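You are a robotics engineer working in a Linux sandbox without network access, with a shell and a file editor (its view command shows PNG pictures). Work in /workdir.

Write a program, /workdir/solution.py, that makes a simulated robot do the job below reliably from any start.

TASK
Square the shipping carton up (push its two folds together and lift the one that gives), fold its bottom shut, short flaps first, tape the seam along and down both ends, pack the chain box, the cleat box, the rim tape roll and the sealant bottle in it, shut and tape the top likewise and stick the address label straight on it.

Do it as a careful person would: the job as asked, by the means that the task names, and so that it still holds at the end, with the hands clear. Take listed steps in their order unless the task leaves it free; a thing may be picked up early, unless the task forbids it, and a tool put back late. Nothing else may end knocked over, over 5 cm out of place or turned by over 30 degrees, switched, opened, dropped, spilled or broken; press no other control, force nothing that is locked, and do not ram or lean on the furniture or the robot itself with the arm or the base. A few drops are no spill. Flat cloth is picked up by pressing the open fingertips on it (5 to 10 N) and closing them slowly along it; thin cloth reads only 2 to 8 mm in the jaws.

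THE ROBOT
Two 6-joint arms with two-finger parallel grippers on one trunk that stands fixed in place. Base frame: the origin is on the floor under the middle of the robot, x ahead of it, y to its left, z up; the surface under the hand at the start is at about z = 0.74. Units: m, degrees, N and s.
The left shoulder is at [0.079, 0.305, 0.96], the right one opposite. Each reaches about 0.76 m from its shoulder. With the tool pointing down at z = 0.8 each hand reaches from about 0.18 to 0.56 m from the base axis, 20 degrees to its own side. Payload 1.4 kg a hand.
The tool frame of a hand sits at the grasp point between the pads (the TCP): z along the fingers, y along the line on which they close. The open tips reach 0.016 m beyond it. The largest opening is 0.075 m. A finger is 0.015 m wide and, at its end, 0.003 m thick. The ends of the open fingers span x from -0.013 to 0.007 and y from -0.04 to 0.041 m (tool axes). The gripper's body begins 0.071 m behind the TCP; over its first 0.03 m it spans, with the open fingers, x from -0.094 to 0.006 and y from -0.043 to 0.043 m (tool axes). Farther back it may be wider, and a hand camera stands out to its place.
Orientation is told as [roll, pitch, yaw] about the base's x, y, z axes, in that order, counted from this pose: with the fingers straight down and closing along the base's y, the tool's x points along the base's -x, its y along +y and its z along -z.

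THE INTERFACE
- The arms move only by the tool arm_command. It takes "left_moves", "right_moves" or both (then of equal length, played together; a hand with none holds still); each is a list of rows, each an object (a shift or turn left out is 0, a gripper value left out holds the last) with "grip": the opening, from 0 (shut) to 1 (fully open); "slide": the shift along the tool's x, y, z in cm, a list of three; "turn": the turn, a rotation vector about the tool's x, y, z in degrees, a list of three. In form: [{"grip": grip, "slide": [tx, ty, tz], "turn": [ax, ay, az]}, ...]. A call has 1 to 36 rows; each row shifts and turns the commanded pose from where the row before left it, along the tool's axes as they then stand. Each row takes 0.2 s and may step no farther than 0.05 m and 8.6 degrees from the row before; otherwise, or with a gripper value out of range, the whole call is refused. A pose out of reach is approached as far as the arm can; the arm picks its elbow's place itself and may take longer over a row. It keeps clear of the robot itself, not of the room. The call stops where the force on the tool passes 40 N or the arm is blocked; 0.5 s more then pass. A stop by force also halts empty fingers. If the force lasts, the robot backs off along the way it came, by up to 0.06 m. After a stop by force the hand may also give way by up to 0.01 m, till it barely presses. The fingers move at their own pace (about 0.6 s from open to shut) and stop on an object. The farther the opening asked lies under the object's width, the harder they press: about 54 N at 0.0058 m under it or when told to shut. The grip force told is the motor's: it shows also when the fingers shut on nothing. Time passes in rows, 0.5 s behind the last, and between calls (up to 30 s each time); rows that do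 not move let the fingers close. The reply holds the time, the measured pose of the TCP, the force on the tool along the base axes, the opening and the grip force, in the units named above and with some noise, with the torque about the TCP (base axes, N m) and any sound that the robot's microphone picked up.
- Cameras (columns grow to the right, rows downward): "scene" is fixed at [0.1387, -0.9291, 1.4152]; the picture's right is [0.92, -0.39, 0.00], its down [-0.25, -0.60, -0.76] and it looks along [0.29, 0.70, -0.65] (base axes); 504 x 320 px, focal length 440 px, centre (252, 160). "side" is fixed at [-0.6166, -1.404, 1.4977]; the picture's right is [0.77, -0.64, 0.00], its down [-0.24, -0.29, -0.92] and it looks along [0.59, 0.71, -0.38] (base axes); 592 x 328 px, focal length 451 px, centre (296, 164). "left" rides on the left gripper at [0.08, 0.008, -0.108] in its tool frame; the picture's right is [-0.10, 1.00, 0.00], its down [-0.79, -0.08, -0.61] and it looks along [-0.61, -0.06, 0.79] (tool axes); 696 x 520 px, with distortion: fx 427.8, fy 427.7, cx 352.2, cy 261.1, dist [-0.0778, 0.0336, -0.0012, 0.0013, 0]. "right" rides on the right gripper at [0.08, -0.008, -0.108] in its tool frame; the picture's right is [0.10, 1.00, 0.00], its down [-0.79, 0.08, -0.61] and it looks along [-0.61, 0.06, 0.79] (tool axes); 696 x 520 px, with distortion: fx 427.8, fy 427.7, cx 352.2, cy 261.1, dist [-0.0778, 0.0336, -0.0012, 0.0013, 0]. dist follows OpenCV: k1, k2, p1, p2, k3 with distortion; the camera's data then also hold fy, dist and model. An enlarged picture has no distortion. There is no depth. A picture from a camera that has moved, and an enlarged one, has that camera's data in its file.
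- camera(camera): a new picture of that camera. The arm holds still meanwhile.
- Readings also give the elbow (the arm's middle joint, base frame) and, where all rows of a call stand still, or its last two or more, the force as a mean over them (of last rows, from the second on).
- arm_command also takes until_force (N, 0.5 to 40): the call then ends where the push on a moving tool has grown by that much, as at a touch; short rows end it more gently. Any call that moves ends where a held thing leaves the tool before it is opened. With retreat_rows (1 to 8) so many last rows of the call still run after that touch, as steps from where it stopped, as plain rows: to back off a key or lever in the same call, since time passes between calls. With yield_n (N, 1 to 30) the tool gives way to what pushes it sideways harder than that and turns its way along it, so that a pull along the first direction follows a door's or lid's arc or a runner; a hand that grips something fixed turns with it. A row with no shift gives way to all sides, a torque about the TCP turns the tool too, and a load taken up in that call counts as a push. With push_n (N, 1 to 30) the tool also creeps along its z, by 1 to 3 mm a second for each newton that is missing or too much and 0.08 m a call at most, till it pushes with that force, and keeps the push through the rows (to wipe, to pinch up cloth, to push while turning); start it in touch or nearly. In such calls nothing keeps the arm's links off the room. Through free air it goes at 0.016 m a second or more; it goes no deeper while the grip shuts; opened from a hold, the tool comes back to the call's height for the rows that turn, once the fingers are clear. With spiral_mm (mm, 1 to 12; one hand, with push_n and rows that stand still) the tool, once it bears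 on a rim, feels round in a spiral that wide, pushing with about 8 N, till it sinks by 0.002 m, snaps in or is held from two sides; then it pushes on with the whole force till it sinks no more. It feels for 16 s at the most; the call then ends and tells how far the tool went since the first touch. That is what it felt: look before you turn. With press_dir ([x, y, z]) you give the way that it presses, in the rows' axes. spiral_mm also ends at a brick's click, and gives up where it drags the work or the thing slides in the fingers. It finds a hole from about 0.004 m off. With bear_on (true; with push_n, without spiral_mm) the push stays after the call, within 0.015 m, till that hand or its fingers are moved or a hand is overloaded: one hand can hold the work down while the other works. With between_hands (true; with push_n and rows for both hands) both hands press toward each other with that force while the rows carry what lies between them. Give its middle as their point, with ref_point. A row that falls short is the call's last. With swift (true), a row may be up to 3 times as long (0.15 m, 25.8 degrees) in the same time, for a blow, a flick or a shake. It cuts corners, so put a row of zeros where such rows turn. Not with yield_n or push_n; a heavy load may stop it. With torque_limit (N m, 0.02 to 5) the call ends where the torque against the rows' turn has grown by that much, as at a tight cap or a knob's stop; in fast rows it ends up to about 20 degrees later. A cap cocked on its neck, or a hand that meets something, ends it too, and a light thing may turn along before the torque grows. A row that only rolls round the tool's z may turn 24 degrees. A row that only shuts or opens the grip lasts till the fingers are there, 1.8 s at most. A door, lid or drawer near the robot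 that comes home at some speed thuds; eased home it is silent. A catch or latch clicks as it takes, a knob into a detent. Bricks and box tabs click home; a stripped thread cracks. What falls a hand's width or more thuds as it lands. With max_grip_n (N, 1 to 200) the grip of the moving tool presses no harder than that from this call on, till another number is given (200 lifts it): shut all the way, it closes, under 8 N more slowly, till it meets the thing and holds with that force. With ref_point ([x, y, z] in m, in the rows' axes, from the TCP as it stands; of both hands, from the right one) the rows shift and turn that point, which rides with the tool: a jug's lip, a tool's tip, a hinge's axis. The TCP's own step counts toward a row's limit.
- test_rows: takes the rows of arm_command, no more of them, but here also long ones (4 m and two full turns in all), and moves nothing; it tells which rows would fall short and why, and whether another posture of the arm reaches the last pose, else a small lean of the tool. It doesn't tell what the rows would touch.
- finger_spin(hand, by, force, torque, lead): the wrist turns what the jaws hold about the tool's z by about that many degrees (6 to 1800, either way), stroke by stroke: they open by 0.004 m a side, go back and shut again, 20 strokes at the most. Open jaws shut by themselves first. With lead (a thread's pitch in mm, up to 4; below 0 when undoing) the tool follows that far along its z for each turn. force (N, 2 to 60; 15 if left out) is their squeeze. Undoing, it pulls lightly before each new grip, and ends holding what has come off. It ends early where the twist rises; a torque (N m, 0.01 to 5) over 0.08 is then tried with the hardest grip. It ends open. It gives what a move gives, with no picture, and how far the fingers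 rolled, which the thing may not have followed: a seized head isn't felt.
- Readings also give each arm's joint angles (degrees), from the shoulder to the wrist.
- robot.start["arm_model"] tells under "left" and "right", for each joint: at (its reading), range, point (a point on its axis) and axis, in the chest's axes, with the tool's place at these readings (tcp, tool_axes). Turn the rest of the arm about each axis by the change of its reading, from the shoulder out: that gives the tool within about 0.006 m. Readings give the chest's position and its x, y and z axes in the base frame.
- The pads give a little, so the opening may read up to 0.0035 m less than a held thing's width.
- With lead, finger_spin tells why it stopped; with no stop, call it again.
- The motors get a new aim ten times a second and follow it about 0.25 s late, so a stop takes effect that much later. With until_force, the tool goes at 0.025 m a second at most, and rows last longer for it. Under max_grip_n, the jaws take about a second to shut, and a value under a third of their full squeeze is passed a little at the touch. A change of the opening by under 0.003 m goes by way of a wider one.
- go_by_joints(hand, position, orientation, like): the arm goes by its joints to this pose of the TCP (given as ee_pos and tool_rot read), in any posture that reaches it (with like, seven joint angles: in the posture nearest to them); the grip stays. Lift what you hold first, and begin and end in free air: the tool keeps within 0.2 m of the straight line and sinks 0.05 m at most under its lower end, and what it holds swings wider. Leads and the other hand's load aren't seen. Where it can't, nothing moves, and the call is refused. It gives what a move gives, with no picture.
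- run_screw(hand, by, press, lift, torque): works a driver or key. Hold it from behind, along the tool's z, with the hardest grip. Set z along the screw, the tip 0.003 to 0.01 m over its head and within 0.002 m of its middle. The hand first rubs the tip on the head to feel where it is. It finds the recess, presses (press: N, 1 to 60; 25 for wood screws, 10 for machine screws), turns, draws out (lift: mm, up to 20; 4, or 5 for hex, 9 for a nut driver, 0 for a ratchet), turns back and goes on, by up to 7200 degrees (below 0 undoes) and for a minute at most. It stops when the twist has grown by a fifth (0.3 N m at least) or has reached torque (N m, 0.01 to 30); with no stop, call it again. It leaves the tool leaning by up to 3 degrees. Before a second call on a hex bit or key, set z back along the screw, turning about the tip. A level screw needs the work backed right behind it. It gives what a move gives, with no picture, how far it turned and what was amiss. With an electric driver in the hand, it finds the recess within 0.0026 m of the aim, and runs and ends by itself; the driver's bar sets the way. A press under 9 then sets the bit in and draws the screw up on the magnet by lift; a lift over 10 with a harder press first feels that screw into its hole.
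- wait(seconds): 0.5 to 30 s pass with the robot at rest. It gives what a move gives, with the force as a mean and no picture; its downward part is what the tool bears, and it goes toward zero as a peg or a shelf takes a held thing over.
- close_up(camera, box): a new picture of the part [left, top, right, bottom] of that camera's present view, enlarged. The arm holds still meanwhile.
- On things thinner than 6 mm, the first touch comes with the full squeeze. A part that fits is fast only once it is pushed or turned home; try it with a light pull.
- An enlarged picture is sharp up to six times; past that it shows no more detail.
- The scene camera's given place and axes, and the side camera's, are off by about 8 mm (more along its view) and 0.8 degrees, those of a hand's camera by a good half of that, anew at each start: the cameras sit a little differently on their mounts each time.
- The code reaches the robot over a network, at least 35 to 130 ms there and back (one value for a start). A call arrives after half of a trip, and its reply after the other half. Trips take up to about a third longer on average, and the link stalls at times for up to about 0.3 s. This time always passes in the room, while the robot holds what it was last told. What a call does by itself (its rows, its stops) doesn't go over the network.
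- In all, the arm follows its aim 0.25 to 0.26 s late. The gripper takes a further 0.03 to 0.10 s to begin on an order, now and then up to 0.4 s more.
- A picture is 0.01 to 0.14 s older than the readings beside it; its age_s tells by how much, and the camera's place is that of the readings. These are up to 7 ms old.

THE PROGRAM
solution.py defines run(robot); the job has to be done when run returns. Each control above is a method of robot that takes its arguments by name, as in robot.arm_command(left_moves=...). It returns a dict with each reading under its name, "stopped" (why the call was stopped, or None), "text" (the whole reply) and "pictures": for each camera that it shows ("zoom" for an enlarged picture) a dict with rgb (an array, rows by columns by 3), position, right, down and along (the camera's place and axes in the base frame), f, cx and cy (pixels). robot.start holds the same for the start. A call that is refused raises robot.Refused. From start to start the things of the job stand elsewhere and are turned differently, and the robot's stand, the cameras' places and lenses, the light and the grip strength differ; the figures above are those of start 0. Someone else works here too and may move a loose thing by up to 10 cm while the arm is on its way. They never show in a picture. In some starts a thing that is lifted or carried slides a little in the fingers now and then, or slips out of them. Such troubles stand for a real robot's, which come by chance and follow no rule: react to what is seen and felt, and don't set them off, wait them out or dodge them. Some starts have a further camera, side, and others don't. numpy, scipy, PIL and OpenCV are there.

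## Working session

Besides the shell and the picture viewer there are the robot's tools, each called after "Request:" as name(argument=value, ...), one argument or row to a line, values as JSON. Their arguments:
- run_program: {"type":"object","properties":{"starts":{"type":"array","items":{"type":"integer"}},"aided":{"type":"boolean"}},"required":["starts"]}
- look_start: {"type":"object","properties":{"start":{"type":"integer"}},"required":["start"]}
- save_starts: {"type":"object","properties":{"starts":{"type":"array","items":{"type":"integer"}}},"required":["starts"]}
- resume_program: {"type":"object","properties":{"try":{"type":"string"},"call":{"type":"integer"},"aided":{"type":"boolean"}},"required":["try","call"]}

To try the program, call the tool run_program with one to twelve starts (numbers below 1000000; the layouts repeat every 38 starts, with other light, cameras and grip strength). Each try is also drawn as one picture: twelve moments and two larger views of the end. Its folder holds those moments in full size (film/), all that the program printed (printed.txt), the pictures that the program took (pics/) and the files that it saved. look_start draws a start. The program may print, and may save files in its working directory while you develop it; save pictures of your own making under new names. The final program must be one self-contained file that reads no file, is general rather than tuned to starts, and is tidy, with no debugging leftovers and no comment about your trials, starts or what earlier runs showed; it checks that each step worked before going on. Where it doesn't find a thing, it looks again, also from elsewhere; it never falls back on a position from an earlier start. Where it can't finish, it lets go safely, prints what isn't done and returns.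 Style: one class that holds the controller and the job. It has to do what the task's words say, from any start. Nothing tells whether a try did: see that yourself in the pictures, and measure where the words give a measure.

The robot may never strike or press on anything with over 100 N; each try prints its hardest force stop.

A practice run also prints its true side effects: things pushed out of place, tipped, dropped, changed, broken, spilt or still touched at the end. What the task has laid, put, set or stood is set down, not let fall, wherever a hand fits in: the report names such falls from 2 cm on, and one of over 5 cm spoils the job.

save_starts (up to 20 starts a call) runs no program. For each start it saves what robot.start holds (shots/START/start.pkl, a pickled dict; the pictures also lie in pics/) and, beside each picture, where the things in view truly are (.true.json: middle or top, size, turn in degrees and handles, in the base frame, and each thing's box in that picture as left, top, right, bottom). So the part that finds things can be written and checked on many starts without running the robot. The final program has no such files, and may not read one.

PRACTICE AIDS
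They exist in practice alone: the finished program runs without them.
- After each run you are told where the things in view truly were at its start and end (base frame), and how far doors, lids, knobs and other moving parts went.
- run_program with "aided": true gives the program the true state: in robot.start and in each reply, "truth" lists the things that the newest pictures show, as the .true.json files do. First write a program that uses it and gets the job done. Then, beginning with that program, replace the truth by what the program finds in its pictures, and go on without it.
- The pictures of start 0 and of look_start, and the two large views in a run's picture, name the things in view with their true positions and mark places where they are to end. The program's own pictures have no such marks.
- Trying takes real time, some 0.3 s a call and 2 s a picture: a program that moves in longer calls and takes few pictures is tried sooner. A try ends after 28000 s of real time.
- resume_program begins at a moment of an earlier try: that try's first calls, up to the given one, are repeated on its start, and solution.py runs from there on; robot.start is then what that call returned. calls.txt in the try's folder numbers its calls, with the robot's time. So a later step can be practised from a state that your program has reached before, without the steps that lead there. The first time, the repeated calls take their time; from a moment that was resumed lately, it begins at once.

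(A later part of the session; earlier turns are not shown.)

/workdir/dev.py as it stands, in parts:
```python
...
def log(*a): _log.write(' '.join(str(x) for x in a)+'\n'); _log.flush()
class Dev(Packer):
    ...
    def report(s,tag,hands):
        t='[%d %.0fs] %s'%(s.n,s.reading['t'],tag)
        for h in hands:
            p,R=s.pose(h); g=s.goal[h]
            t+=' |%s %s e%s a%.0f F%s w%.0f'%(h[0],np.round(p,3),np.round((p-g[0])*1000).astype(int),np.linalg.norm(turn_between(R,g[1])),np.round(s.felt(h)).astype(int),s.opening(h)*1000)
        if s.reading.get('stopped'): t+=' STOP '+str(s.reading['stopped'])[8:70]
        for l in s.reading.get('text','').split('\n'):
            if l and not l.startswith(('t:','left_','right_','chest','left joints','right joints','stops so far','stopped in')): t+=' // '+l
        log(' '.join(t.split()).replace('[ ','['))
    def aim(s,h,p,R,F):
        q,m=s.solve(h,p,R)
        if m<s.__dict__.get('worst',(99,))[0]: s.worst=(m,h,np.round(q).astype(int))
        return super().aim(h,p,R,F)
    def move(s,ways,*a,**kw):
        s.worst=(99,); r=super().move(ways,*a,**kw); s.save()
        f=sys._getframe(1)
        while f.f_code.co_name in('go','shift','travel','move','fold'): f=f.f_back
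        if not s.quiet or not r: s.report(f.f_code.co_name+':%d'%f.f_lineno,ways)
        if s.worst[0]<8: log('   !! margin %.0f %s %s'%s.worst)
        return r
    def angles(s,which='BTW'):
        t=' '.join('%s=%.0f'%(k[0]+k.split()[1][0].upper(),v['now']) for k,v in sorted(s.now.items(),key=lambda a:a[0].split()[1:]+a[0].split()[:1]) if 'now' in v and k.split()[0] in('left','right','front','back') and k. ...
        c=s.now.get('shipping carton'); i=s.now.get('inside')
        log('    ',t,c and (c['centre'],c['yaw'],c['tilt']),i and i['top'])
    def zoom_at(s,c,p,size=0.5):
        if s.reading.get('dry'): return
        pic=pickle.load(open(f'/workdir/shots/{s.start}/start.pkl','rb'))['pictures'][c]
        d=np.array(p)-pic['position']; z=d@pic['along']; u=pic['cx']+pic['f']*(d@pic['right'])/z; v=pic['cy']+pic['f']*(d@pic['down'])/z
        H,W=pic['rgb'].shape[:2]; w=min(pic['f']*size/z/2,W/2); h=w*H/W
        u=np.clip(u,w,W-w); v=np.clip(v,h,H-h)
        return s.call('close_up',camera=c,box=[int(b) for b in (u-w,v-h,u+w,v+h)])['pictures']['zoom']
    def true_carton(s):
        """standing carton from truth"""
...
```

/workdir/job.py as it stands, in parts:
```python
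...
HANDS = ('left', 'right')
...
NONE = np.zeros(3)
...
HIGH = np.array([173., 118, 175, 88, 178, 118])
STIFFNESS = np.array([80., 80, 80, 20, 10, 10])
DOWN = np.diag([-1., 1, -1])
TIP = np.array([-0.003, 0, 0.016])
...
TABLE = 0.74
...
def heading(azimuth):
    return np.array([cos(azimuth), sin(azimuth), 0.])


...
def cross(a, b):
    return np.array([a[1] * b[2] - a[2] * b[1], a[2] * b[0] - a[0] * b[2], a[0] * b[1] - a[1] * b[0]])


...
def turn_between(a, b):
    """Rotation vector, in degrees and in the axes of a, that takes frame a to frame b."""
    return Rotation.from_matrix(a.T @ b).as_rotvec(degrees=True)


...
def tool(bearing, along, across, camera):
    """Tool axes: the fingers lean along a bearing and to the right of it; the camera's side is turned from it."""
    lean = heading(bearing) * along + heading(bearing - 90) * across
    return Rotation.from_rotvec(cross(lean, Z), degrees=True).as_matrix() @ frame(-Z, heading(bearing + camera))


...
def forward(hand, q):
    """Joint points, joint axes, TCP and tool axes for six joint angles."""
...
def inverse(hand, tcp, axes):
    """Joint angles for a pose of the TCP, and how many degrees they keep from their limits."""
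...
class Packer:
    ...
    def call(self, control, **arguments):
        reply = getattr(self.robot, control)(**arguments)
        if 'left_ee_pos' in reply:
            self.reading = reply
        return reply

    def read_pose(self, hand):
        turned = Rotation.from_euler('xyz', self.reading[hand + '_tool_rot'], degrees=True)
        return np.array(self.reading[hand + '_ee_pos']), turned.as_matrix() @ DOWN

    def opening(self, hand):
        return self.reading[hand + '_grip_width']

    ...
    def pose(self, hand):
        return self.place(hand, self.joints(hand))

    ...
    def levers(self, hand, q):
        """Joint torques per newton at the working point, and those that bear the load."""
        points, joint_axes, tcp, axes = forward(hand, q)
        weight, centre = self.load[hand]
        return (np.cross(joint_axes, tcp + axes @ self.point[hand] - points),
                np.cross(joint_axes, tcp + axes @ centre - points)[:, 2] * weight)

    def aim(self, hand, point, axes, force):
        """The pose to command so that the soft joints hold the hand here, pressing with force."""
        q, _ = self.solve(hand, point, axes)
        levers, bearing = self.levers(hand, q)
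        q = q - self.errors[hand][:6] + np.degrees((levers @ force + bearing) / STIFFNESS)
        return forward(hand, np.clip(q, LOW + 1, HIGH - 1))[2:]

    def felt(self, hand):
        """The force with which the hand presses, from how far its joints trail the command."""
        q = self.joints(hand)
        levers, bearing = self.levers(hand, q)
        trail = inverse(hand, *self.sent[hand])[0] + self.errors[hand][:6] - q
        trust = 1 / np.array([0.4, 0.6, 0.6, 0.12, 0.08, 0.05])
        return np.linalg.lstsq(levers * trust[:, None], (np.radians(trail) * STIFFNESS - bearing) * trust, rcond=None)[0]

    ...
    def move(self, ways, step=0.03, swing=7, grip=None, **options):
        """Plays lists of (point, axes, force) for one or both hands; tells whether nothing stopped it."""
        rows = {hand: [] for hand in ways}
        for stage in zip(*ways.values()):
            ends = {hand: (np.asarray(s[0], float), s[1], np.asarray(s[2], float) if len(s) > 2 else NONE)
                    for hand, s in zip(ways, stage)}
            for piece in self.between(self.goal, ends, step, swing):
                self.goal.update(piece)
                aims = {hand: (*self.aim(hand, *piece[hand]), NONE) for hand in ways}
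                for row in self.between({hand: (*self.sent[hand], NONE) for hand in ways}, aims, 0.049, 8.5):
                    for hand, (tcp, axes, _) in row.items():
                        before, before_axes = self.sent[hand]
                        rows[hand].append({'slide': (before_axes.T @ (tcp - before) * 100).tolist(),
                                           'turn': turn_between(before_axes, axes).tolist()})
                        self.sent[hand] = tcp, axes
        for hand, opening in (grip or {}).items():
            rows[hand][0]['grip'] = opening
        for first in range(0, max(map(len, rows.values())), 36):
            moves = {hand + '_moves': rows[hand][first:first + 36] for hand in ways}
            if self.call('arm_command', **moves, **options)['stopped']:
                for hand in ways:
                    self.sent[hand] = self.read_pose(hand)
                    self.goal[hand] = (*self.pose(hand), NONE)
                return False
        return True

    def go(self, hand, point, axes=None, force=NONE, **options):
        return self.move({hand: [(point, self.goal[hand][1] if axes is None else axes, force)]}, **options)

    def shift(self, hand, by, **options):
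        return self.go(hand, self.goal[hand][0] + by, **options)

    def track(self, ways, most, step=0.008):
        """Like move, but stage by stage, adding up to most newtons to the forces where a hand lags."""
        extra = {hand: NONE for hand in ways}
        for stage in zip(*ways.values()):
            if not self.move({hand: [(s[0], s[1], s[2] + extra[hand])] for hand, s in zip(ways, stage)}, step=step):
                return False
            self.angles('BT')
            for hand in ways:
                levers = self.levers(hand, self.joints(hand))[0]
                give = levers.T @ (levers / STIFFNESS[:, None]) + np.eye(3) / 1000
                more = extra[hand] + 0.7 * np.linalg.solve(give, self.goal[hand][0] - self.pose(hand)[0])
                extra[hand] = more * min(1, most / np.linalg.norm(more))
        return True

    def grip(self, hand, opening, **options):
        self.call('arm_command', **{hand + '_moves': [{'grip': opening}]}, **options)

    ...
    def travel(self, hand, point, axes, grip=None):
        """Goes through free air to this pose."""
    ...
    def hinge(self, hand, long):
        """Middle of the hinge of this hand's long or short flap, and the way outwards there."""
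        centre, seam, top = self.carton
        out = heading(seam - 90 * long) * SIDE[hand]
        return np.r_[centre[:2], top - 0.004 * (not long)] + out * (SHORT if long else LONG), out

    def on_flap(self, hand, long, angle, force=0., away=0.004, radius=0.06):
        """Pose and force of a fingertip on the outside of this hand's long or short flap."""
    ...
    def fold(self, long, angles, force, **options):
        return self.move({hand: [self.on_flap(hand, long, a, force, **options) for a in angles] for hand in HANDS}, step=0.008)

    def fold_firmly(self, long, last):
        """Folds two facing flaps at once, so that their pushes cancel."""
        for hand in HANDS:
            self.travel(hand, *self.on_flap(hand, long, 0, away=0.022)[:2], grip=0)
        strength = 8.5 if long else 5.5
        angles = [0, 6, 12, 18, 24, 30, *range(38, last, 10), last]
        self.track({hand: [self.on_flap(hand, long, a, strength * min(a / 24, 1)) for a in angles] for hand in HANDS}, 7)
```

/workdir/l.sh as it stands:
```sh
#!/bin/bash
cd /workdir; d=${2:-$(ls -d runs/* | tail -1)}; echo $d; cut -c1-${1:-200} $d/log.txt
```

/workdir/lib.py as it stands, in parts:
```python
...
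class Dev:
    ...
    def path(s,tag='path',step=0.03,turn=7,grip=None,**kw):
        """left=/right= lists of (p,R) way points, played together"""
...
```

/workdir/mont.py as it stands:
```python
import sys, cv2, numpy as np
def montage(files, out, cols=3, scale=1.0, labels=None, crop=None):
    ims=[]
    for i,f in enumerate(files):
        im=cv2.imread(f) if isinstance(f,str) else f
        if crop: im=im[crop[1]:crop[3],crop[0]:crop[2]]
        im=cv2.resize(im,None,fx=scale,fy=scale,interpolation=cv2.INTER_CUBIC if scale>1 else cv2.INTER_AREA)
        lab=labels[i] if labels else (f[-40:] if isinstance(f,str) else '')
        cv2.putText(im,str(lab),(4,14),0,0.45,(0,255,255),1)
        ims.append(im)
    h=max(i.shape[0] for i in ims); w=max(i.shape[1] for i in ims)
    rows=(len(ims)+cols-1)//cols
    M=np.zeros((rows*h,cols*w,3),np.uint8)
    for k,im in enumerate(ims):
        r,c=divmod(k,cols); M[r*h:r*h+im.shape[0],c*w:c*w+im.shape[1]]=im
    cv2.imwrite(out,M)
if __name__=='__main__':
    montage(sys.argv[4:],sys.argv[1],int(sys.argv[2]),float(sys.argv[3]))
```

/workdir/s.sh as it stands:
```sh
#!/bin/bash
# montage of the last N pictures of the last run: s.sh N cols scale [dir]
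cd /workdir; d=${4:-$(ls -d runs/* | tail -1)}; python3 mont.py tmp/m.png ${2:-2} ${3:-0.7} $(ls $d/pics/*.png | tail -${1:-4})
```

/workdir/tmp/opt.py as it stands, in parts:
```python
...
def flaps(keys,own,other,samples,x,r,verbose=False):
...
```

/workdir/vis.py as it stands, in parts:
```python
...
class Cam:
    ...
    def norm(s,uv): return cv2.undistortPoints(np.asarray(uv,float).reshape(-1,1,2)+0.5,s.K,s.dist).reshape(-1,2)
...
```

```bash
cd /workdir && sed -i 's/STIFFNESS = np.array(\[80., 80, 80, 20, 10, 10\])/STIFFNESS = np.array([80., 80, 80, 10, 10, 10])/' job.py
python3 - <<'EOF'
import re
s=open('/workdir/dev.py').read()
s=s.replace("""np.round(s.felt(h)).astype(int),s.opening(h)*1000)""","""np.round(s.felt(h)).astype(int),s.opening(h)*1000)
            t+=' R%s'%(-np.round(s.reading[h+'_wrist_force']).astype(int))
            with open('kdata.pkl','ab') as f: pickle.dump((h,inverse(h,*s.read_pose(h))[0],inverse(h,*s.sent[h])[0],s.reading[h+'_wrist_force'],s.reading[h+'_ft_torque']),f)""")
open('/workdir/dev.py','w').write(s)
EOF
cat > solution.py <<'EOF'
import sys; sys.path.insert(0,'/workdir')
from dev import *
import job
def run(robot):
    d=Dev(robot,37,'031_start37'); c=d.carton[0]+Z*.17; D=heading(135); N=heading(45)
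    d.true_carton(); d.flaps['left',False]=d.flaps['right',False]=90
    d.carton=(np.array([.412,-.172,TABLE]),135,.922)
    d.travel('left',*d.on_flap('left',True,0,away=.022,radius=.036)[:2],grip=0)
    d.travel('right',*d.on_flap('right',True,0,away=.022,radius=.056)[:2],grip=0)
    def near(a,f,dn=0,r=.056):
        p,R,F=d.on_flap('right',True,a,f,radius=r); return p,R,F-Z*dn
    def far(a,f,r,dn=0,away=.004):
        p,R,F=d.on_flap('left',True,a,f,radius=r,away=away); return p,R,F-Z*dn
    for a,f,b,g in((0,0,0,0),(12,4,8,4),(24,7,13,6.5),(36,6.5,11,5),(50,6,8,4),(65,5,5,2),(80,5,2,1),(90,6,0,0)):
        d.move({'right':[near(a,f,min(a/12,1.5))],'left':[far(b,g,.036)]},step=.006); d.angles('B')
    d.move({'right':[near(90,18,r=.052)],'left':[far(0,0,.06,away=.012)]}); d.angles('BW')
    for a,f in((0,0),(12,4),(24,7),(32,7),(42,6.5),(55,6),(70,5),(82,5),(90,7)):
        p,R,F=near(90,18,r=.052); l=far(a,f,.058,min(a/12,1.5))
        d.move({'right':[(p,R,F-.6*l[2]*[1,1,0])],'left':[l]},step=.006); d.angles('B')
    d.zoom_at('side',c,.6); d.call('wait',seconds=6); d.angles('BW')
    d.fold(True,[75,60,45],0,away=.015); d.angles('BW'); d.true_carton()
    d.flaps['left',True]=d.flaps['right',True]=55
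    d.shift('right',-N*.06+Z*.06)
    top=np.r_[d.carton[0][:2],.9235]; R=tool(135,-40,0,0); p=top+D*.065
    if min(d.now[k+' bottom flap']['now'] for k in('front','back'))>45:
        d.travel('left',p+Z*.075,R,grip=.7); d.zoom_at('side',c,.6)
        d.move({'left':[(p+Z*.035,R),(p+Z*.015,R,-Z*8),(p,R,-Z*15)]},step=.005); d.angles('BWT'); d.zoom_at('side',c,.6)
EOF
```

```text
(no output)
```

Request:
resume_program(
  try="031_start37",
  call=46,
  aided=true,
)

```text
start 37: the program ran to its end; ended at 135 s after 24 calls; force stops 0; side effects: carton back bottom is still touched; picture: runs/038_start37/film.png
truly, at the start (base frame, m): shipping carton middle [0.515, -0.165, 0.742], turned -90.0 degrees; chain box middle [0.539, 0.225, 0.754], turned -13.0 degrees; shipping carton inside top [0.468, -0.165, 0.818], turned -90.0 degrees; cleat box middle [0.376, 0.013, 0.753], turned -174.0 degrees; rim tape roll middle [0.598, -0.029, 0.753], turned -8.0 degrees; sealant bottle middle [0.329, 0.147, 0.777], turned -115.0 degrees; address label middle [0.59, 0.11, 0.815], turned -90.0 degrees; shipping carton front bottom flap middle [0.424, -0.165, 0.742], turned to 0.0 degrees (shut 90.0, open 0.0); shipping carton left bottom flap middle [0.428, -0.135, 0.748], turned to 0.0 degrees (shut 90.0, open 0.0); shipping carton back bottom flap middle [0.424, -0.315, 0.751], turned to 0.0 degrees (shut 90.0, open 0.0); shipping carton right bottom flap middle [0.428, -0.345, 0.744], turned to -0.0 degrees (shut 90.0, open 0.0); shipping carton left wall middle [0.515, -0.135, 0.748], turned to 2.0 degrees (shut 90.0, open 0.0); shipping carton back wall middle [0.515, -0.315, 0.751], turned to 178.0 degrees (shut 90.0, open 0.0); shipping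 carton right wall middle [0.515, -0.345, 0.744], turned to 2.0 degrees (shut 90.0, open 0.0); pad pin middle [0.465, 0.348, 0.766], turned 14.0 degrees; shipping carton left top flap middle [0.602, -0.135, 0.748], turned to 0.0 degrees (shut 90.0, open 0.0)
truly, at the end (base frame, m): shipping carton middle [0.333, -0.259, 0.866], turned -42.0 degrees; chain box middle [0.539, 0.225, 0.754], turned -13.0 degrees; shipping carton inside top [0.382, -0.205, 0.92], turned -42.0 degrees; rim tape roll middle [0.6, 0.01, 0.753], turned -5.0 degrees; sealant bottle middle [0.329, 0.147, 0.777], turned -115.0 degrees; address label middle [0.59, 0.11, 0.815], turned -90.0 degrees; shipping carton back bottom flap middle [0.434, -0.156, 0.97], turned to 1.8 degrees (shut 90.0, open 0.0); shipping carton front bottom flap middle [0.348, -0.242, 0.946], turned to 49.8 degrees (shut 90.0, open 0.0); shipping carton back wall middle [0.44, -0.149, 0.879], turned to 92.6 degrees (shut 90.0, open 0.0); shipping carton left bottom flap middle [0.332, -0.163, 0.921], turned to 91.3 degrees (shut 90.0, open 0.0); shipping carton right bottom flap middle [0.436, -0.252, 0.922], turned to 90.4 degrees (shut 90.0, open 0.0); shipping carton left wall middle [0.307, -0.133, 0.873], turned to 87.4 degrees (shut 90.0, open 0.0); shipping carton right wall middle [0.466, -0.275, 0.873], turned to 87.4 degrees (shut 90.0, open 0.0); shipping carton left top flap middle [0.313, -0.127, 0.786], turned to 0.8 degrees (shut 90.0, open 0.0); shipping carton right top flap middle [0.471, -0.27, 0.786], turned to 0.2 degrees (shut 90.0, open 0.0); shipping carton front top flap middle [0.344, -0.247, 0.777], turned to 11.7 degrees (shut 90.0, open 0.0)
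truly, parts that move: shipping carton front bottom flap turns from 90 (shut) to 0 (open) degrees: 0 at the start, -1.5 to 90.4 on the way, 49.8 at the end; shipping carton left bottom flap turns from 90 (shut) to 0 (open) degrees: 0 at the start, 0 to 91.4 on the way, 91.3 at the end; shipping carton back bottom flap turns from 90 (shut) to 0 (open) degrees: 0 at the start, -1.7 to 12.1 on the way, 1.8 at the end; shipping carton right bottom flap turns from 90 (shut) to 0 (open) degrees: -0 at the start, -0 to 90.6 on the way, 90.4 at the end; shipping carton left wall turns from 90 (shut) to 0 (open) degrees: 2 at the start, 2 to 87.7 on the way, 87.4 at the end; shipping carton back wall turns from 90 (shut) to 0 (open) degrees: 178 at the start, 92.3 to 178 on the way, 92.6 at the end; shipping carton right wall turns from 90 (shut) to 0 (open) degrees: 2 at the start, 2 to 87.7 on the way, 87.4 at the end; shipping carton left top flap turns from 90 (shut) to 0 (open) degrees: 0 at the start, 0 to 0.9 on the way, 0.8 at the end
```

```bash
cd /workdir && ./l.sh 200 && ./s.sh 3 3 0.8
```

```text
runs/038_start37
resumed 91.8 91.9
carton [ 0.416 -0.173  0.869] 135.0 0.922
[21 95s] run:8 |l [0.481 -0.102 0.959] e[-1 0 1] a1 F[0 0 0] w0 R[1 -1 0]
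[22 100s] run:9 |r [0.343 -0.242 0.979] e[0 0 1] a0 F[0 0 0] w0 R[1 -1 0]
[23 102s] run:15 |r [0.354 -0.228 0.978] e[-1 1 0] a0 F[0 0 0] w0 R[0 0 0] |l [0.47 -0.113 0.955] e[1 2 -3] a0 F[0 0 0] w0 R[2 -2 2]
     bB=0 fB=-2 lB=91 rB=90 ([0.359, -0.226, 0.869], -45.0, 90) [0.413, -0.171, 0.916]
[24 103s] run:15 |r [0.362 -0.219 0.977] e[-2 1 -1] a0 F[3 3 -2] w0 R[5 3 -1] |l [0.462 -0.119 0.956] e[-3 -1 -2] a1 F[-2 -3 -1] w0 R[-2 -3 0]
     bB=5 fB=10 lB=91 rB=90 ([0.356, -0.228, 0.869], -45.0, 90) [0.409, -0.173, 0.916]
[25 104s] run:15 |r [0.369 -0.211 0.974] e[-2 1 -1] a1 F[5 5 -5] w0 R[4 3 -3] |l [0.459 -0.123 0.955] e[-4 -2 -3] a2 F[-4 -4 -2] w0 R[-2 -6 -1]
     bB=10 fB=21 lB=91 rB=90 ([0.356, -0.228, 0.869], -45.0, 90) [0.409, -0.173, 0.916]
[26 105s] run:15 |r [0.376 -0.204 0.969] e[-3 1 -1] a1 F[5 4 -6] w0 R[3 3 -5] |l [0.46 -0.122 0.955] e[-4 -2 -3] a1 F[-3 -3 -1] w0 R[-2 -4 1]
     bB=9 fB=32 lB=91 rB=90 ([0.356, -0.228, 0.869], -45.0, 90) [0.41, -0.173, 0.916]
[27 106s] run:15 |r [0.383 -0.197 0.96 ] e[-4 0 -1] a1 F[4 3 -8] w0 R[4 1 -6] |l [0.461 -0.121 0.956] e[-4 -2 -2] a1 F[-2 -2 0] w0 R[-4 -2 -1]
     bB=8 fB=46 lB=91 rB=90 ([0.356, -0.228, 0.869], -45.0, 90) [0.41, -0.173, 0.916]
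[28 107s] run:15 |r [0.388 -0.191 0.948] e[-5 0 -1] a1 F[4 2 -8] w0 R[2 1 -6] |l [0.464 -0.118 0.956] e[-3 -1 -3] a1 F[-1 -1 0] w0 R[-1 -1 0]
     bB=4 fB=64 lB=91 rB=90 ([0.356, -0.228, 0.869], -45.0, 90) [0.41, -0.173, 0.916]
[29 108s] run:15 |r [0.391 -0.188 0.933] e[-6 0 -3] a1 F[2 1 -8] w0 R[2 0 -4] |l [0.465 -0.118 0.956] e[-3 -2 -2] a1 F[-1 0 1] w0 R[2 -2 1]
     bB=3 fB=84 lB=91 rB=90 ([0.356, -0.228, 0.869], -45.0, 90) [0.41, -0.173, 0.916]
[30 109s] run:15 |r [0.396 -0.189 0.927] e[-1 -2 1] a0 F[2 1 -10] w0 R[1 1 -7] |l [0.469 -0.116 0.955] e[0 -1 -3] a0 F[0 1 1] w0 R[1 0 1]
     bB=2 fB=90 lB=91 rB=90 ([0.356, -0.228, 0.869], -45.0, 90) [0.41, -0.173, 0.916]
[31 111s] run:16 |r [0.41 -0.186 0.943] e[0 0 0] a0 F[0 0 0] w0 R[-1 0 -4] |l [0.474 -0.111 0.98 ] e[0 0 0] a0 F[0 0 0] w0 R[-1 0 0] STOP in row 4 (right hand): the arm was blocked (hand on something
     bB=2 fB=75 lB=91 rB=90 bW=92 lW=88 rW=88 ([0.366, -0.226, 0.869], -43.0, 90) [0.418, -0.17, 0.916]
[32 113s] run:19 |r [0.403 -0.188 0.938] e[0 0 0] a0 F[0 0 0] w0 R[-1 0 -3] |l [0.471 -0.113 0.978] e[0 0 0] a0 F[0 0 0] w0 R[0 0 0] STOP in row 6 (right hand): the arm was blocked (hand on something
     bB=3 fB=79 lB=91 rB=90 ([0.366, -0.228, 0.869], -42.0, 90) [0.418, -0.172, 0.916]
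[33 116s] run:19 |r [0.403 -0.188 0.94 ] e[0 0 0] a0 F[0 0 0] w0 R[0 0 -4] |l [0.463 -0.119 0.975] e[0 0 0] a0 F[0 0 0] w0 R[-1 -1 0] STOP in row 7 (right hand): the arm was blocked (hand on something
     bB=4 fB=78 lB=91 rB=90 ([0.361, -0.233, 0.869], -43.0, 90) [0.413, -0.177, 0.916]
[34 118s] run:19 |r [0.382 -0.19 0.914] e[-13 -1 -12] a3 F[3 3 -16] w0 R[0 1 -19] |l [0.421 -0.136 0.956] e[-31 -4 -20] a7 F[-2 -3 -2] w0 R[-2 -4 -2]
     bB=8 fB=90 lB=91 rB=91 ([0.336, -0.258, 0.865], -41.0, 88) [0.386, -0.201, 0.914]
[35 119s] run:19 |r [0.382 -0.191 0.913] e[-13 -2 -13] a3 F[2 2 -16] w0 R[0 1 -18] |l [0.42 -0.135 0.949] e[-27 2 -24] a7 F[-2 -3 -3] w0 R[0 -6 -1]
     bB=9 fB=90 lB=91 rB=91 ([0.336, -0.258, 0.865], -41.0, 88) [0.386, -0.201, 0.914]
[36 120s] run:19 |r [0.381 -0.192 0.913] e[-14 -2 -13] a4 F[2 2 -17] w0 R[-1 0 -18] |l [0.42 -0.134 0.939] e[-20 10 -29] a7 F[-2 -3 -3] w0 R[-4 -4 -2]
     bB=7 fB=90 lB=91 rB=91 ([0.336, -0.258, 0.865], -41.0, 88) [0.385, -0.201, 0.914]
[37 121s] run:19 |r [0.38 -0.193 0.913] e[-15 -4 -13] a4 F[3 2 -18] w0 R[1 0 -20] |l [0.42 -0.133 0.927] e[-14 17 -31] a7 F[-2 -4 -4] w0 R[-3 -3 -1]
     bB=5 fB=90 lB=91 rB=91 ([0.335, -0.259, 0.864], -41.0, 88) [0.384, -0.202, 0.914]
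[38 122s] run:19 |r [0.379 -0.193 0.912] e[-16 -3 -14] a4 F[2 2 -18] w0 R[0 0 -20] |l [0.421 -0.133 0.919] e[-8 22 -26] a7 F[-1 -4 -5] w0 R[-2 -4 -3]
     bB=7 fB=90 lB=91 rB=91 ([0.334, -0.259, 0.864], -41.0, 88) [0.383, -0.202, 0.914]
[39 123s] run:19 |r [0.378 -0.193 0.912] e[-17 -4 -14] a5 F[2 2 -19] w0 R[0 -1 -20] |l [0.422 -0.134 0.91 ] e[-4 24 -24] a6 F[0 -4 -6] w0 R[-3 -3 -4]
     bB=9 fB=90 lB=91 rB=91 ([0.334, -0.26, 0.864], -40.0, 88) [0.382, -0.203, 0.914]
[40 124s] run:19 |r [0.377 -0.195 0.912] e[-17 -5 -14] a5 F[3 2 -19] w0 R[1 0 -19] |l [0.42 -0.132 0.897] e[-5 27 -29] a7 F[0 -3 -7] w0 R[-3 -2 -6]
     bB=12 fB=90 lB=91 rB=91 ([0.333, -0.261, 0.864], -40.0, 88) [0.381, -0.203, 0.914]
     bB=12 fB=90 lB=91 rB=91 bW=93 lW=87 rW=87 ([0.333, -0.261, 0.864], -40.0, 88) [0.381, -0.203, 0.914]
[43 134s] run:21 |l [0.432 -0.146 0.974] e[-11 -6 -1] a2 F[1 1 0] w0 R[-1 2 0] |r [0.367 -0.208 0.955] e[-14 -4 -20] a6 F[0 0 5] w0 R[-1 -1 0]
     bB=2 fB=54 lB=91 rB=90 bW=93 lW=87 rW=87 ([0.323, -0.27, 0.862], -42.0, 78) [0.367, -0.222, 0.924]
carton [ 0.376 -0.216  0.878] 138.0 0.915
[44 135s] run:23 |r [0.33 -0.249 1.018] e[-8 -3 -18] a7 F[0 0 7] w0 R[0 -1 1]
```

View /workdir/tmp/m.png

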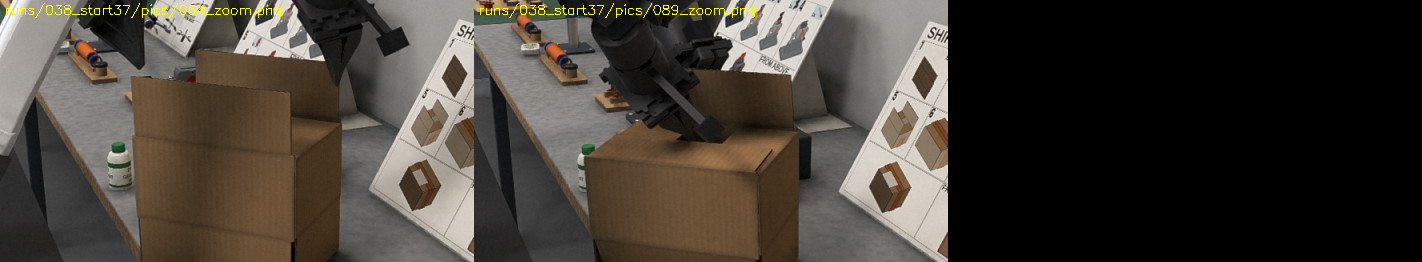

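```bash
cd /workdir && ls runs/038_start37 && sed -n 55,64p runs/038_start37/calls.txt; grep -rh "blocked" runs/*/log.txt runs/*/printed.txt runs/*/calls.txt | cut -c1-330 | sort | uniq | head -20
```

```text
calls.txt
film
film.png
kdata.pkl
log.txt
pics
printed.txt
rec.pkl
solution.py
55 108.3 s arm_command
56 109.2 s arm_command
57 111.1 s arm_command
58 113.4 s arm_command
59 115.8 s arm_command
60 117.8 s arm_command
61 118.8 s arm_command
62 119.8 s arm_command
63 120.9 s arm_command
64 122.1 s arm_command
[12 106s] 10 | l [ 0.362 -0.16   0.958] e[-44  -4  32] a6 F[  9 -10 -18] w0 | r [ 0.538 -0.165  0.995] e[88 -3 69] a26 F[-25  -8 -14] w0 STOP in row 2 (right hand): the arm was blocked (hand on something 
[13 110s] 15 | l [ 0.369 -0.155  0.926] e[-37   1   0] a6 F[  6  -6 -17] w0 | r [ 0.539 -0.164  1.004] e[90 -2 78] a28 F[-24  -8 -20] w0 STOP in row 16 (right hand): the arm was blocked (hand on something
[18 19s] go | r [ 0.572 -0.342  0.879] e[  65 -168   22] a37.3 F[0 0 0] w0.0000 STOP stopped in row 5 (right hand): the arm was blocked (hand on something outside); the commanded pose is now the measured one // stops so far: 2, the hardest at 40 N // stopped in row 5 (right hand): the arm was blocked (hand on something outside);
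[24 34s] mv | l [ 0.461 -0.     0.742] e[-8  4  0] a2 F[  3 -10 -10] w0 | r [ 0.572 -0.291  0.942] e[111 -94  57] a33 F[-24  20  -8] w0 STOP in row 6 (right hand): the arm was blocked; the commanded pose
[31 111s] run:16 |r [0.41 -0.186 0.943] e[0 0 0] a0 F[0 0 0] w0 R[-1 0 -4] |l [0.474 -0.111 0.98 ] e[0 0 0] a0 F[0 0 0] w0 R[-1 0 0] STOP in row 4 (right hand): the arm was blocked (hand on something
[32 113s] run:19 |r [0.403 -0.188 0.938] e[0 0 0] a0 F[0 0 0] w0 R[-1 0 -3] |l [0.471 -0.113 0.978] e[0 0 0] a0 F[0 0 0] w0 R[0 0 0] STOP in row 6 (right hand): the arm was blocked (hand on something
[33 116s] run:19 |r [0.403 -0.188 0.94 ] e[0 0 0] a0 F[0 0 0] w0 R[0 0 -4] |l [0.463 -0.119 0.975] e[0 0 0] a0 F[0 0 0] w0 R[-1 -1 0] STOP in row 7 (right hand): the arm was blocked (hand on something
```

```bash
cd /workdir && cat > solution.py <<'EOF'
import sys; sys.path.insert(0,'/workdir')
from dev import *
import job
def run(robot):
    d=Dev(robot,37); d.quiet=True
    h='right'
    def show(tag):
        p,R=d.read_pose(h); r=d.reading
        log(tag,'dp %.0f da %.1f'%(1000*np.linalg.norm(p-d.sent[h][0]),np.linalg.norm(turn_between(R,d.sent[h][1]))),np.round(inverse(h,*d.sent[h])[0]-inverse(h,p,R)[0],1),r[h+'_wrist_force'],r['stopped'])
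        with open('kdata.pkl','ab') as f: pickle.dump((h,inverse(h,p,R)[0],inverse(h,*d.sent[h])[0],r[h+'_wrist_force'],r[h+'_ft_torque']),f)
    def resync():
        p,R=d.pose(h); d.go(h,p+Z*.03,R)
        r=d.call('go_by_joints',hand=h,position=d.reading[h+'_ee_pos'],orientation=d.reading[h+'_tool_rot']) if 0 else None
        pos,ori=d.reading[h+'_ee_pos'],d.reading[h+'_tool_rot']; s=d.read_pose(h)
        d.call('go_by_joints',hand=h,position=list(pos),orientation=list(ori)); d.sent[h]=s; d.goal[h]=(*d.pose(h),NONE)
    p=np.array([.48,-.3,.7525])
    for R,steps in((tool(135,5,47,145),range(6,34,2)),(tool(135,5,47,145),(6,30)),(tool(0,30,0,0),range(6,36,3)),(tool(90,45,0,90),range(6,36,3))):
        d.travel(h,p+Z*.04,R,grip=0); d.go(h,p,R,step=.008)
        for f in steps:
            before=d.sent[h]
            ok=d.go(h,p,R,-Z*f)
            if ok: show(f)
            else:
                a=d.aim(h,p,R,-Z*f); log('stop at',f,'dp %.0f'%(1000*np.linalg.norm(a[0]-d.read_pose(h)[0])),d.reading['stopped']); d.call('wait',seconds=.5); show('after'); break
        if ok: d.go(h,p,R)
        resync()
EOF
```

```text
(no output)
```

Request:
run_program(
  starts=[37],
  aided=true,
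)

```text
start 37: the program crashed; ended at 28 s after 23 calls; force stops 0; side effects: none; picture: runs/039_start37/film.png
truly, at the start (base frame, m): shipping carton middle [0.515, -0.165, 0.742], turned -90.0 degrees; chain box middle [0.539, 0.225, 0.754], turned -13.0 degrees; shipping carton inside top [0.468, -0.165, 0.818], turned -90.0 degrees; cleat box middle [0.376, 0.013, 0.753], turned -174.0 degrees; rim tape roll middle [0.598, -0.029, 0.753], turned -8.0 degrees; sealant bottle middle [0.329, 0.147, 0.777], turned -115.0 degrees; address label middle [0.59, 0.11, 0.815], turned -90.0 degrees; shipping carton front bottom flap middle [0.424, -0.165, 0.742], turned to 0.0 degrees (shut 90.0, open 0.0); shipping carton left bottom flap middle [0.428, -0.135, 0.748], turned to 0.0 degrees (shut 90.0, open 0.0); shipping carton back bottom flap middle [0.424, -0.315, 0.751], turned to 0.0 degrees (shut 90.0, open 0.0); shipping carton right bottom flap middle [0.428, -0.345, 0.744], turned to -0.0 degrees (shut 90.0, open 0.0); shipping carton left wall middle [0.515, -0.135, 0.748], turned to 2.0 degrees (shut 90.0, open 0.0); shipping carton back wall middle [0.515, -0.315, 0.751], turned to 178.0 degrees (shut 90.0, open 0.0); shipping carton right wall middle [0.515, -0.345, 0.744], turned to 2.0 degrees (shut 90.0, open 0.0); pad pin middle [0.465, 0.348, 0.766], turned 14.0 degrees; shipping carton left top flap middle [0.602, -0.135, 0.748], turned to 0.0 degrees (shut 90.0, open 0.0)
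truly, at the end (base frame, m): shipping carton middle [0.515, -0.165, 0.742], turned -90.0 degrees; chain box middle [0.539, 0.225, 0.754], turned -13.0 degrees; shipping carton inside top [0.468, -0.165, 0.818], turned -90.0 degrees; cleat box middle [0.376, 0.013, 0.753], turned -174.0 degrees; rim tape roll middle [0.598, -0.029, 0.753], turned -8.0 degrees; sealant bottle middle [0.329, 0.147, 0.777], turned -115.0 degrees; address label middle [0.59, 0.11, 0.815], turned -90.0 degrees; shipping carton back bottom flap middle [0.423, -0.315, 0.751], turned to 0.0 degrees (shut 90.0, open 0.0); shipping carton back wall middle [0.514, -0.315, 0.751], turned to 178.0 degrees (shut 90.0, open 0.0); shipping carton right bottom flap middle [0.427, -0.345, 0.744], turned to 0.1 degrees (shut 90.0, open 0.0); shipping carton right wall middle [0.514, -0.345, 0.744], turned to 2.0 degrees (shut 90.0, open 0.0); shipping carton back top flap middle [0.605, -0.315, 0.751], turned to 0.0 degrees (shut 90.0, open 0.0); shipping carton right top flap middle [0.601, -0.346, 0.744], turned to 0.0 degrees (shut 90.0, open 0.0); shipping carton front bottom flap middle [0.423, -0.165, 0.742], turned to 0.0 degrees (shut 90.0, open 0.0); shipping carton left bottom flap middle [0.427, -0.135, 0.748], turned to 0.0 degrees (shut 90.0, open 0.0); shipping carton left wall middle [0.515, -0.135, 0.748], turned to 2.0 degrees (shut 90.0, open 0.0)
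truly, parts that move: shipping carton front bottom flap turns from 90 (shut) to 0 (open) degrees: 0 at the start, 0 to 0 on the way, 0 at the end; shipping carton left bottom flap turns from 90 (shut) to 0 (open) degrees: 0 at the start, 0 to 0 on the way, 0 at the end; shipping carton back bottom flap turns from 90 (shut) to 0 (open) degrees: 0 at the start, 0 to 0 on the way, 0 at the end; shipping carton right bottom flap turns from 90 (shut) to 0 (open) degrees: -0 at the start, -0 to 0.1 on the way, 0.1 at the end; shipping carton left wall turns from 90 (shut) to 0 (open) degrees: 2 at the start, 2 to 2 on the way, 2 at the end; shipping carton back wall turns from 90 (shut) to 0 (open) degrees: 178 at the start, 178 to 178 on the way, 178 at the end; shipping carton right wall turns from 90 (shut) to 0 (open) degrees: 2 at the start, 2 to 2 on the way, 2 at the end; shipping carton left top flap turns from 90 (shut) to 0 (open) degrees: 0 at the start, 0 to 0 on the way, 0 at the end
Traceback (most recent call last):
  File "solution.py", line 18, in run
    d.travel(h,p+Z*.04,R,grip=0); d.go(h,p,R,step=.008)
    ~~~~~~~~^^^^^^^^^^^^^^^^^^^^
  File "/workdir/job.py", line 354, in travel
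    raise Trouble(f'the {hand} arm cannot reach far enough')
RuntimeError: the right arm cannot reach far enough
```

```bash
cd /workdir && ./l.sh 260
```

```text
runs/039_start37
6 dp 38 da 7.7 [-0.2  1.9  1.1  3.8  2.1  0.9] [0.0, 0.2, 6.2] None
8 dp 49 da 10.3 [-0.2  2.4  1.1  5.5  2.8  1.2] [0.5, -0.1, 7.8] None
10 dp 60 da 12.4 [-0.1  3.   1.4  6.6  3.5  1.3] [0.8, 0.0, 9.0] None
12 dp 71 da 14.9 [0.1 3.4 1.6 8.  4.4 1.8] [-1.1, 0.3, 10.5] None
14 dp 83 da 17.2 [0.2 3.9 2.  9.1 5.2 2.3] [-0.2, -0.8, 13.4] None
16 dp 94 da 19.7 [ 0.2  4.4  2.2 10.6  6.   2.5] [-0.5, 0.3, 14.6] None
18 dp 105 da 21.9 [-0.1  4.9  2.4 11.9  6.8  2.5] [0.0, -0.4, 16.3] None
20 dp 114 da 23.6 [ 0.   5.3  2.9 12.4  7.6  2.7] [-0.3, 1.3, 17.5] None
22 dp 126 da 25.9 [ 0.1  5.9  3.5 13.1  8.5  3.2] [-1.2, 1.9, 19.5] None
24 dp 136 da 28.2 [-0.   6.2  3.8 14.4  9.2  3.6] [-1.2, 1.4, 22.0] None
[13 16s] run:21 |r [0.486 -0.303 0.758] e[0 0 0] a0 F[0 0 0] w0 R[1 -1 -1] STOP in row 1 (right hand): the arm was blocked (hand on something
stop at 26 dp 163 stopped in row 1 (right hand): the arm was blocked (hand on something outside); the commanded pose is now the measured one
after dp 4 da 1.3 [-0.   0.   0.  -0.9 -0.7 -0.3] [1.1, -0.2, 1.4] None
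6 dp 38 da 7.6 [0.2 1.9 1.2 3.4 2.4 1.1] [-0.4, 0.4, 5.4] None
[20 25s] run:21 |r [0.484 -0.301 0.755] e[0 0 0] a0 F[0 0 0] w0 R[1 0 -4] STOP in row 8 (right hand): the arm was blocked (hand on something
stop at 30 dp 183 stopped in row 8 (right hand): the arm was blocked (hand on something outside); the commanded pose is now the measured one
after dp 1 da 0.5 [-0.1  0.   0.1 -0.1 -0.5 -0.1] [-0.5, 0.6, 2.4] None
```

```bash
cd /workdir
sed -n '/def crease/,$p' tmp/job_crease.py; cat runs/033_start37/solution.py; cut -c1-190 runs/033_start37/log.txt | head -40
```

```text
    def crease(self, long):
        """Breaks the stiff scores of two facing flaps, one by one, while the other hand backs the carton."""
        peak = 8 if long else 5.5
        for hand in HANDS:
            self.travel(hand, *self.on_flap(hand, long, 0, away=0.022, radius=0.064)[:2], grip=0)
        for hand, backer, low in (('left', 'right', 0.028), ('right', 'left', 0.004)):
            out = self.hinge(hand, long)[1]
            pushes = [(0, 0, 0.015), (0, 0, 0.005), (8, peak / 2, 0.004), (22, peak, 0.004), (35, peak * 0.8, 0.004), (50, peak * 0.6, 0.004)]
            pushes = [self.on_flap(hand, long, angle, force, away, 0.064) for angle, force, away in pushes]
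            backs = [self.on_flap(backer, long, 0, 0, 0.015 if i == 0 else 0.005, low)[:2] + (-out * (force @ out),)
                     for i, (_, _, force) in enumerate(pushes)]
            self.move({hand: pushes, backer: backs}, step=0.007)
            self.flaps[hand, long] = 25
            self.angles('BW')
            self.move({hand: [self.on_flap(hand, long, a, 0, away, 0.064) for a, away in ((35, 0.008), (15, 0.01), (0, 0.015))],
                       backer: [backs[1], backs[0], backs[0]]}, step=0.012)
import sys; sys.path.insert(0,'/workdir')
from dev import *
import job
def run(robot):
    d=Dev(robot,37,'031_start37'); c=d.carton[0]+Z*.17; D=heading(135); N=heading(45)
    d.true_carton(); d.flaps['left',False]=d.flaps['right',False]=90
    d.crease(True); d.angles('BW'); d.zoom_at('side',c,.6); d.true_carton()
    d.fold(True,[10,25],0)
    for a,f in (([35,45],3),([60,75],5),([90],7)):
        d.fold(True,a,f,radius=.055); d.angles('BW')
    d.zoom_at('side',c,.6); d.call('wait',seconds=8)
    d.fold(True,[75,60,45],0,away=.015); d.angles('BW'); d.true_carton()
    d.flaps['left',True]=d.flaps['right',True]=55
    d.shift('right',-N*.06+Z*.06)
    top=np.r_[d.carton[0][:2],.9235]; R=tool(135,-40,0,0); p=top+D*.065
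    d.travel('left',p+Z*.075,R,grip=.7); d.zoom_at('side',c,.6)
    if min(d.now[k+' bottom flap']['now'] for k in('front','back'))>45:
        d.move({'left':[(p+Z*.035,R),(p+Z*.015,R,-Z*8),(p,R,-Z*15)]},step=.005); d.angles('BWT'); d.zoom_at('side',c,.6)
resumed 91.8 91.9
carton [ 0.416 -0.173  0.869] 135.0 0.922
[21 96s] crease:395 |l [0.485 -0.104 0.987] e[-1 0 1] a0 F[0 1 0] w0
[22 101s] crease:395 |r [0.346 -0.244 0.986] e[0 -1 0] a0 F[0 0 0] w0
[23 105s] crease:402 |l [0.455 -0.142 0.969] e[18 10 2] a4 F[-5 -3 -4] w0 |r [0.355 -0.231 0.951] e[-3 0 1] a1 F[5 4 -3] w0
     bB=18 fB=7 lB=91 rB=90 bW=93 lW=87 rW=87 ([0.352, -0.232, 0.869], -45.0, 90) [0.406, -0.178, 0.916]
[24 107s] crease:405 |l [0.48 -0.108 0.987] e[-1 0 1] a1 F[-1 1 0] w0 |r [0.352 -0.239 0.951] e[1 -1 1] a0 F[0 0 0] w0
[25 112s] crease:402 |r [0.392 -0.195 0.967] e[-3 -1 1] a1 F[5 4 -6] w0 |l [0.469 -0.119 0.927] e[-5 -3 1] a1 F[-2 -1 0] w0
     bB=4 fB=45 lB=91 rB=90 bW=92 lW=88 rW=88 ([0.357, -0.225, 0.869], -46.0, 90) [0.412, -0.172, 0.916]
[26 114s] crease:405 |r [0.352 -0.237 0.987] e[1 1 1] a0 F[-1 0 1] w0 |l [0.48 -0.109 0.927] e[-1 -1 1] a0 F[0 1 0] w0
     bB=4 fB=20 lB=91 rB=90 bW=92 lW=88 rW=88 ([0.36, -0.223, 0.869], -46.0, 90) [0.415, -0.17, 0.916]
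carton [ 0.417 -0.172  0.869] 134.0 0.922
[28 117s] run:8 |l [0.467 -0.125 0.974] e[10 8 -4] a2 F[-2 -1 0] w0 |r [0.375 -0.211 0.979] e[-3 -2 1] a0 F[3 2 -2] w0
[29 118s] run:10 |l [0.462 -0.135 0.966] e[16 8 2] a3 F[-4 -2 -3] w0 |r [0.386 -0.201 0.967] e[-2 -2 3] a0 F[6 4 -6] w0
     bB=12 fB=43 lB=91 rB=90 bW=93 lW=87 rW=87 ([0.354, -0.23, 0.869], -46.0, 90) [0.409, -0.177, 0.916]
[30 120s] run:10 |l [0.463 -0.139 0.941] e[28 16 1] a6 F[-4 -2 -5] w0 |r [0.393 -0.192 0.935] e[-6 -4 -6] a2 F[4 3 -7] w0
     bB=14 fB=83 lB=91 rB=90 bW=93 lW=87 rW=87 ([0.35, -0.233, 0.869], -46.0, 90) [0.405, -0.18, 0.916]
[31 120s] run:10 |l [0.435 -0.141 0.889] e[2 15 -37] a5 F[-3 3 0] w0 |r [0.395 -0.194 0.912] e[-6 -8 -14] a3 F[-2 0 -4] w0
     bB=8 fB=90 lB=91 rB=90 bW=93 lW=87 rW=87 ([0.327, -0.273, 0.869], -37.0, 90) [0.374, -0.212, 0.916]
[34 132s] run:12 |l [0.449 -0.14 0.97 ] e[0 0 -5] a0 F[-1 1 1] w0 |r [0.384 -0.203 0.973] e[-1 -1 -2] a1 F[0 0 0] w0
     bB=4 fB=52 lB=91 rB=90 bW=93 lW=87 rW=87 ([0.327, -0.273, 0.869], -37.0, 90) [0.373, -0.212, 0.916]
carton [ 0.376 -0.214  0.869] 143.0 0.922
[35 133s] run:14 |r [0.34 -0.246 1.032] e[-3 -1 -3] a0 F[-1 0 1] w0
[36 135s] run:16 |l [0.33 -0.165 0.991] e[0 3 -7] a1 F[-1 2 1] w52
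```

```bash
cd /workdir && python3 - <<'EOF'
s=open('/workdir/job.py').read()
# clip force in aim
s=s.replace("""        q = q - self.errors[hand][:6] + np.degrees((levers @ force + bearing) / STIFFNESS)
""","""        q = q - self.errors[hand][:6] + np.clip(np.degrees((levers @ force + bearing) / STIFFNESS), -TRAIL, TRAIL)
""")
s=s.replace("""DOWN = np.diag""","""TRAIL = 13.5
DOWN = np.diag""")
# resync after stop
s=s.replace("""                for hand in ways:
                    self.sent[hand] = self.read_pose(hand)
                    self.goal[hand] = (*self.pose(hand), NONE)
                return False
        return True
""","""                self.recover(ways)
                return False
        return True

    def recover(self, hands):
        \"\"\"After a stop, works out from the motors' effort where the hands are now commanded to be.\"\"\"
        self.call('wait', seconds=1)
        for hand in hands:
            q = inverse(hand, *self.read_pose(hand))[0]
            points, joint_axes, tcp, _ = forward(hand, q)
            effort = (np.cross(joint_axes, tcp - points) @ self.reading[hand + '_wrist_force']
                      + joint_axes @ self.reading[hand + '_ft_torque'])
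            self.sent[hand] = forward(hand, q - np.degrees(effort / STIFFNESS))[2:]
            self.goal[hand] = (*self.pose(hand), self.felt(hand))
""")
i=s.index("    def track("); j=s.index("    def grip(")
s=s[:i]+s[j:]
i=s.index("    def fold_firmly(")
s=s[:i]+'''    def fold_long(self, hand):
        """Folds one long flap flat and lets it go, while the other hand backs the wall across from it."""
        backer = HANDS[hand == 'left']
        out = self.hinge(hand, True)[1]
        pushes = [self.on_flap(hand, True, angle, force, radius=0.057)
                  for angle, force in ((0, 0), (12, 4), (24, 6.5), (40, 6.5), (55, 6.5), (70, 6.5), (82, 6.5), (90, 8))]
        backs = [self.on_flap(backer, True, 0, radius=-0.012)[:2] + (-out * (force @ out),) for _, _, force in pushes]
        self.move({hand: pushes, backer: backs}, step=0.006)
        self.angles('BW')
        self.call('wait', seconds=8)
        self.move({hand: [self.on_flap(hand, True, 75, 2.5), self.on_flap(hand, True, 55), self.on_flap(hand, True, 45, away=0.015)]})
        self.flaps[hand, True] = 53
'''
open('/workdir/job.py','w').write(s)
s=open('/workdir/dev.py').read()
s=s.replace("""        return super().aim(h,p,R,F)
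""","""        L,b=s.levers(h,q); s.trail=max(s.__dict__.get('trail',0),np.abs(np.degrees((L@F+b)/STIFFNESS)).max())
        return super().aim(h,p,R,F)
""").replace("s.worst=(99,); r=","s.worst=(99,); s.trail=0; r=").replace("""        return r
    def angles""","""        if s.trail>12: log('   !! trail %.0f'%s.trail)
        return r
    def angles""")
open('/workdir/dev.py','w').write(s)
EOF
cat > solution.py <<'EOF'
import sys; sys.path.insert(0,'/workdir')
from dev import *
import job
def run(robot):
    d=Dev(robot,37,'031_start37'); c=d.carton[0]+Z*.17; D=heading(135); N=heading(45)
    d.true_carton(); d.flaps['left',False]=d.flaps['right',False]=90
    d.carton=(np.array([.412,-.172,TABLE]),135,.922)
    for hand,backer in(('right','left'),('left','right')):
        d.travel(hand,*d.on_flap(hand,True,0,away=.022,radius=.057)[:2],grip=0)
        d.travel(backer,*d.on_flap(backer,True,0,away=.022,radius=-.012)[:2],grip=0)
        d.fold_long(hand); d.angles('BW')
    d.zoom_at('side',c,.6)
    d.shift('right',-N*.06+Z*.03); d.true_carton()
    top=np.r_[np.array(d.now['inside']['top'][:2]),.9235]; R=tool(135,-40,0,0); p=top+D*.065
    if min(d.now[k+' bottom flap']['now'] for k in('front','back'))>45:
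        d.travel('left',p+Z*.075,R,grip=.7); d.zoom_at('side',c,.6)
        for w in [(p+Z*.035,R),(p+Z*.02,R,-Z*5),(p+Z*.01,R,-Z*9),(p,R,-Z*14)]:
            d.move({'left':[w]},step=.005); d.angles('BWT')
        d.zoom_at('side',c,.6)
EOF
```

```text
(no output)
```

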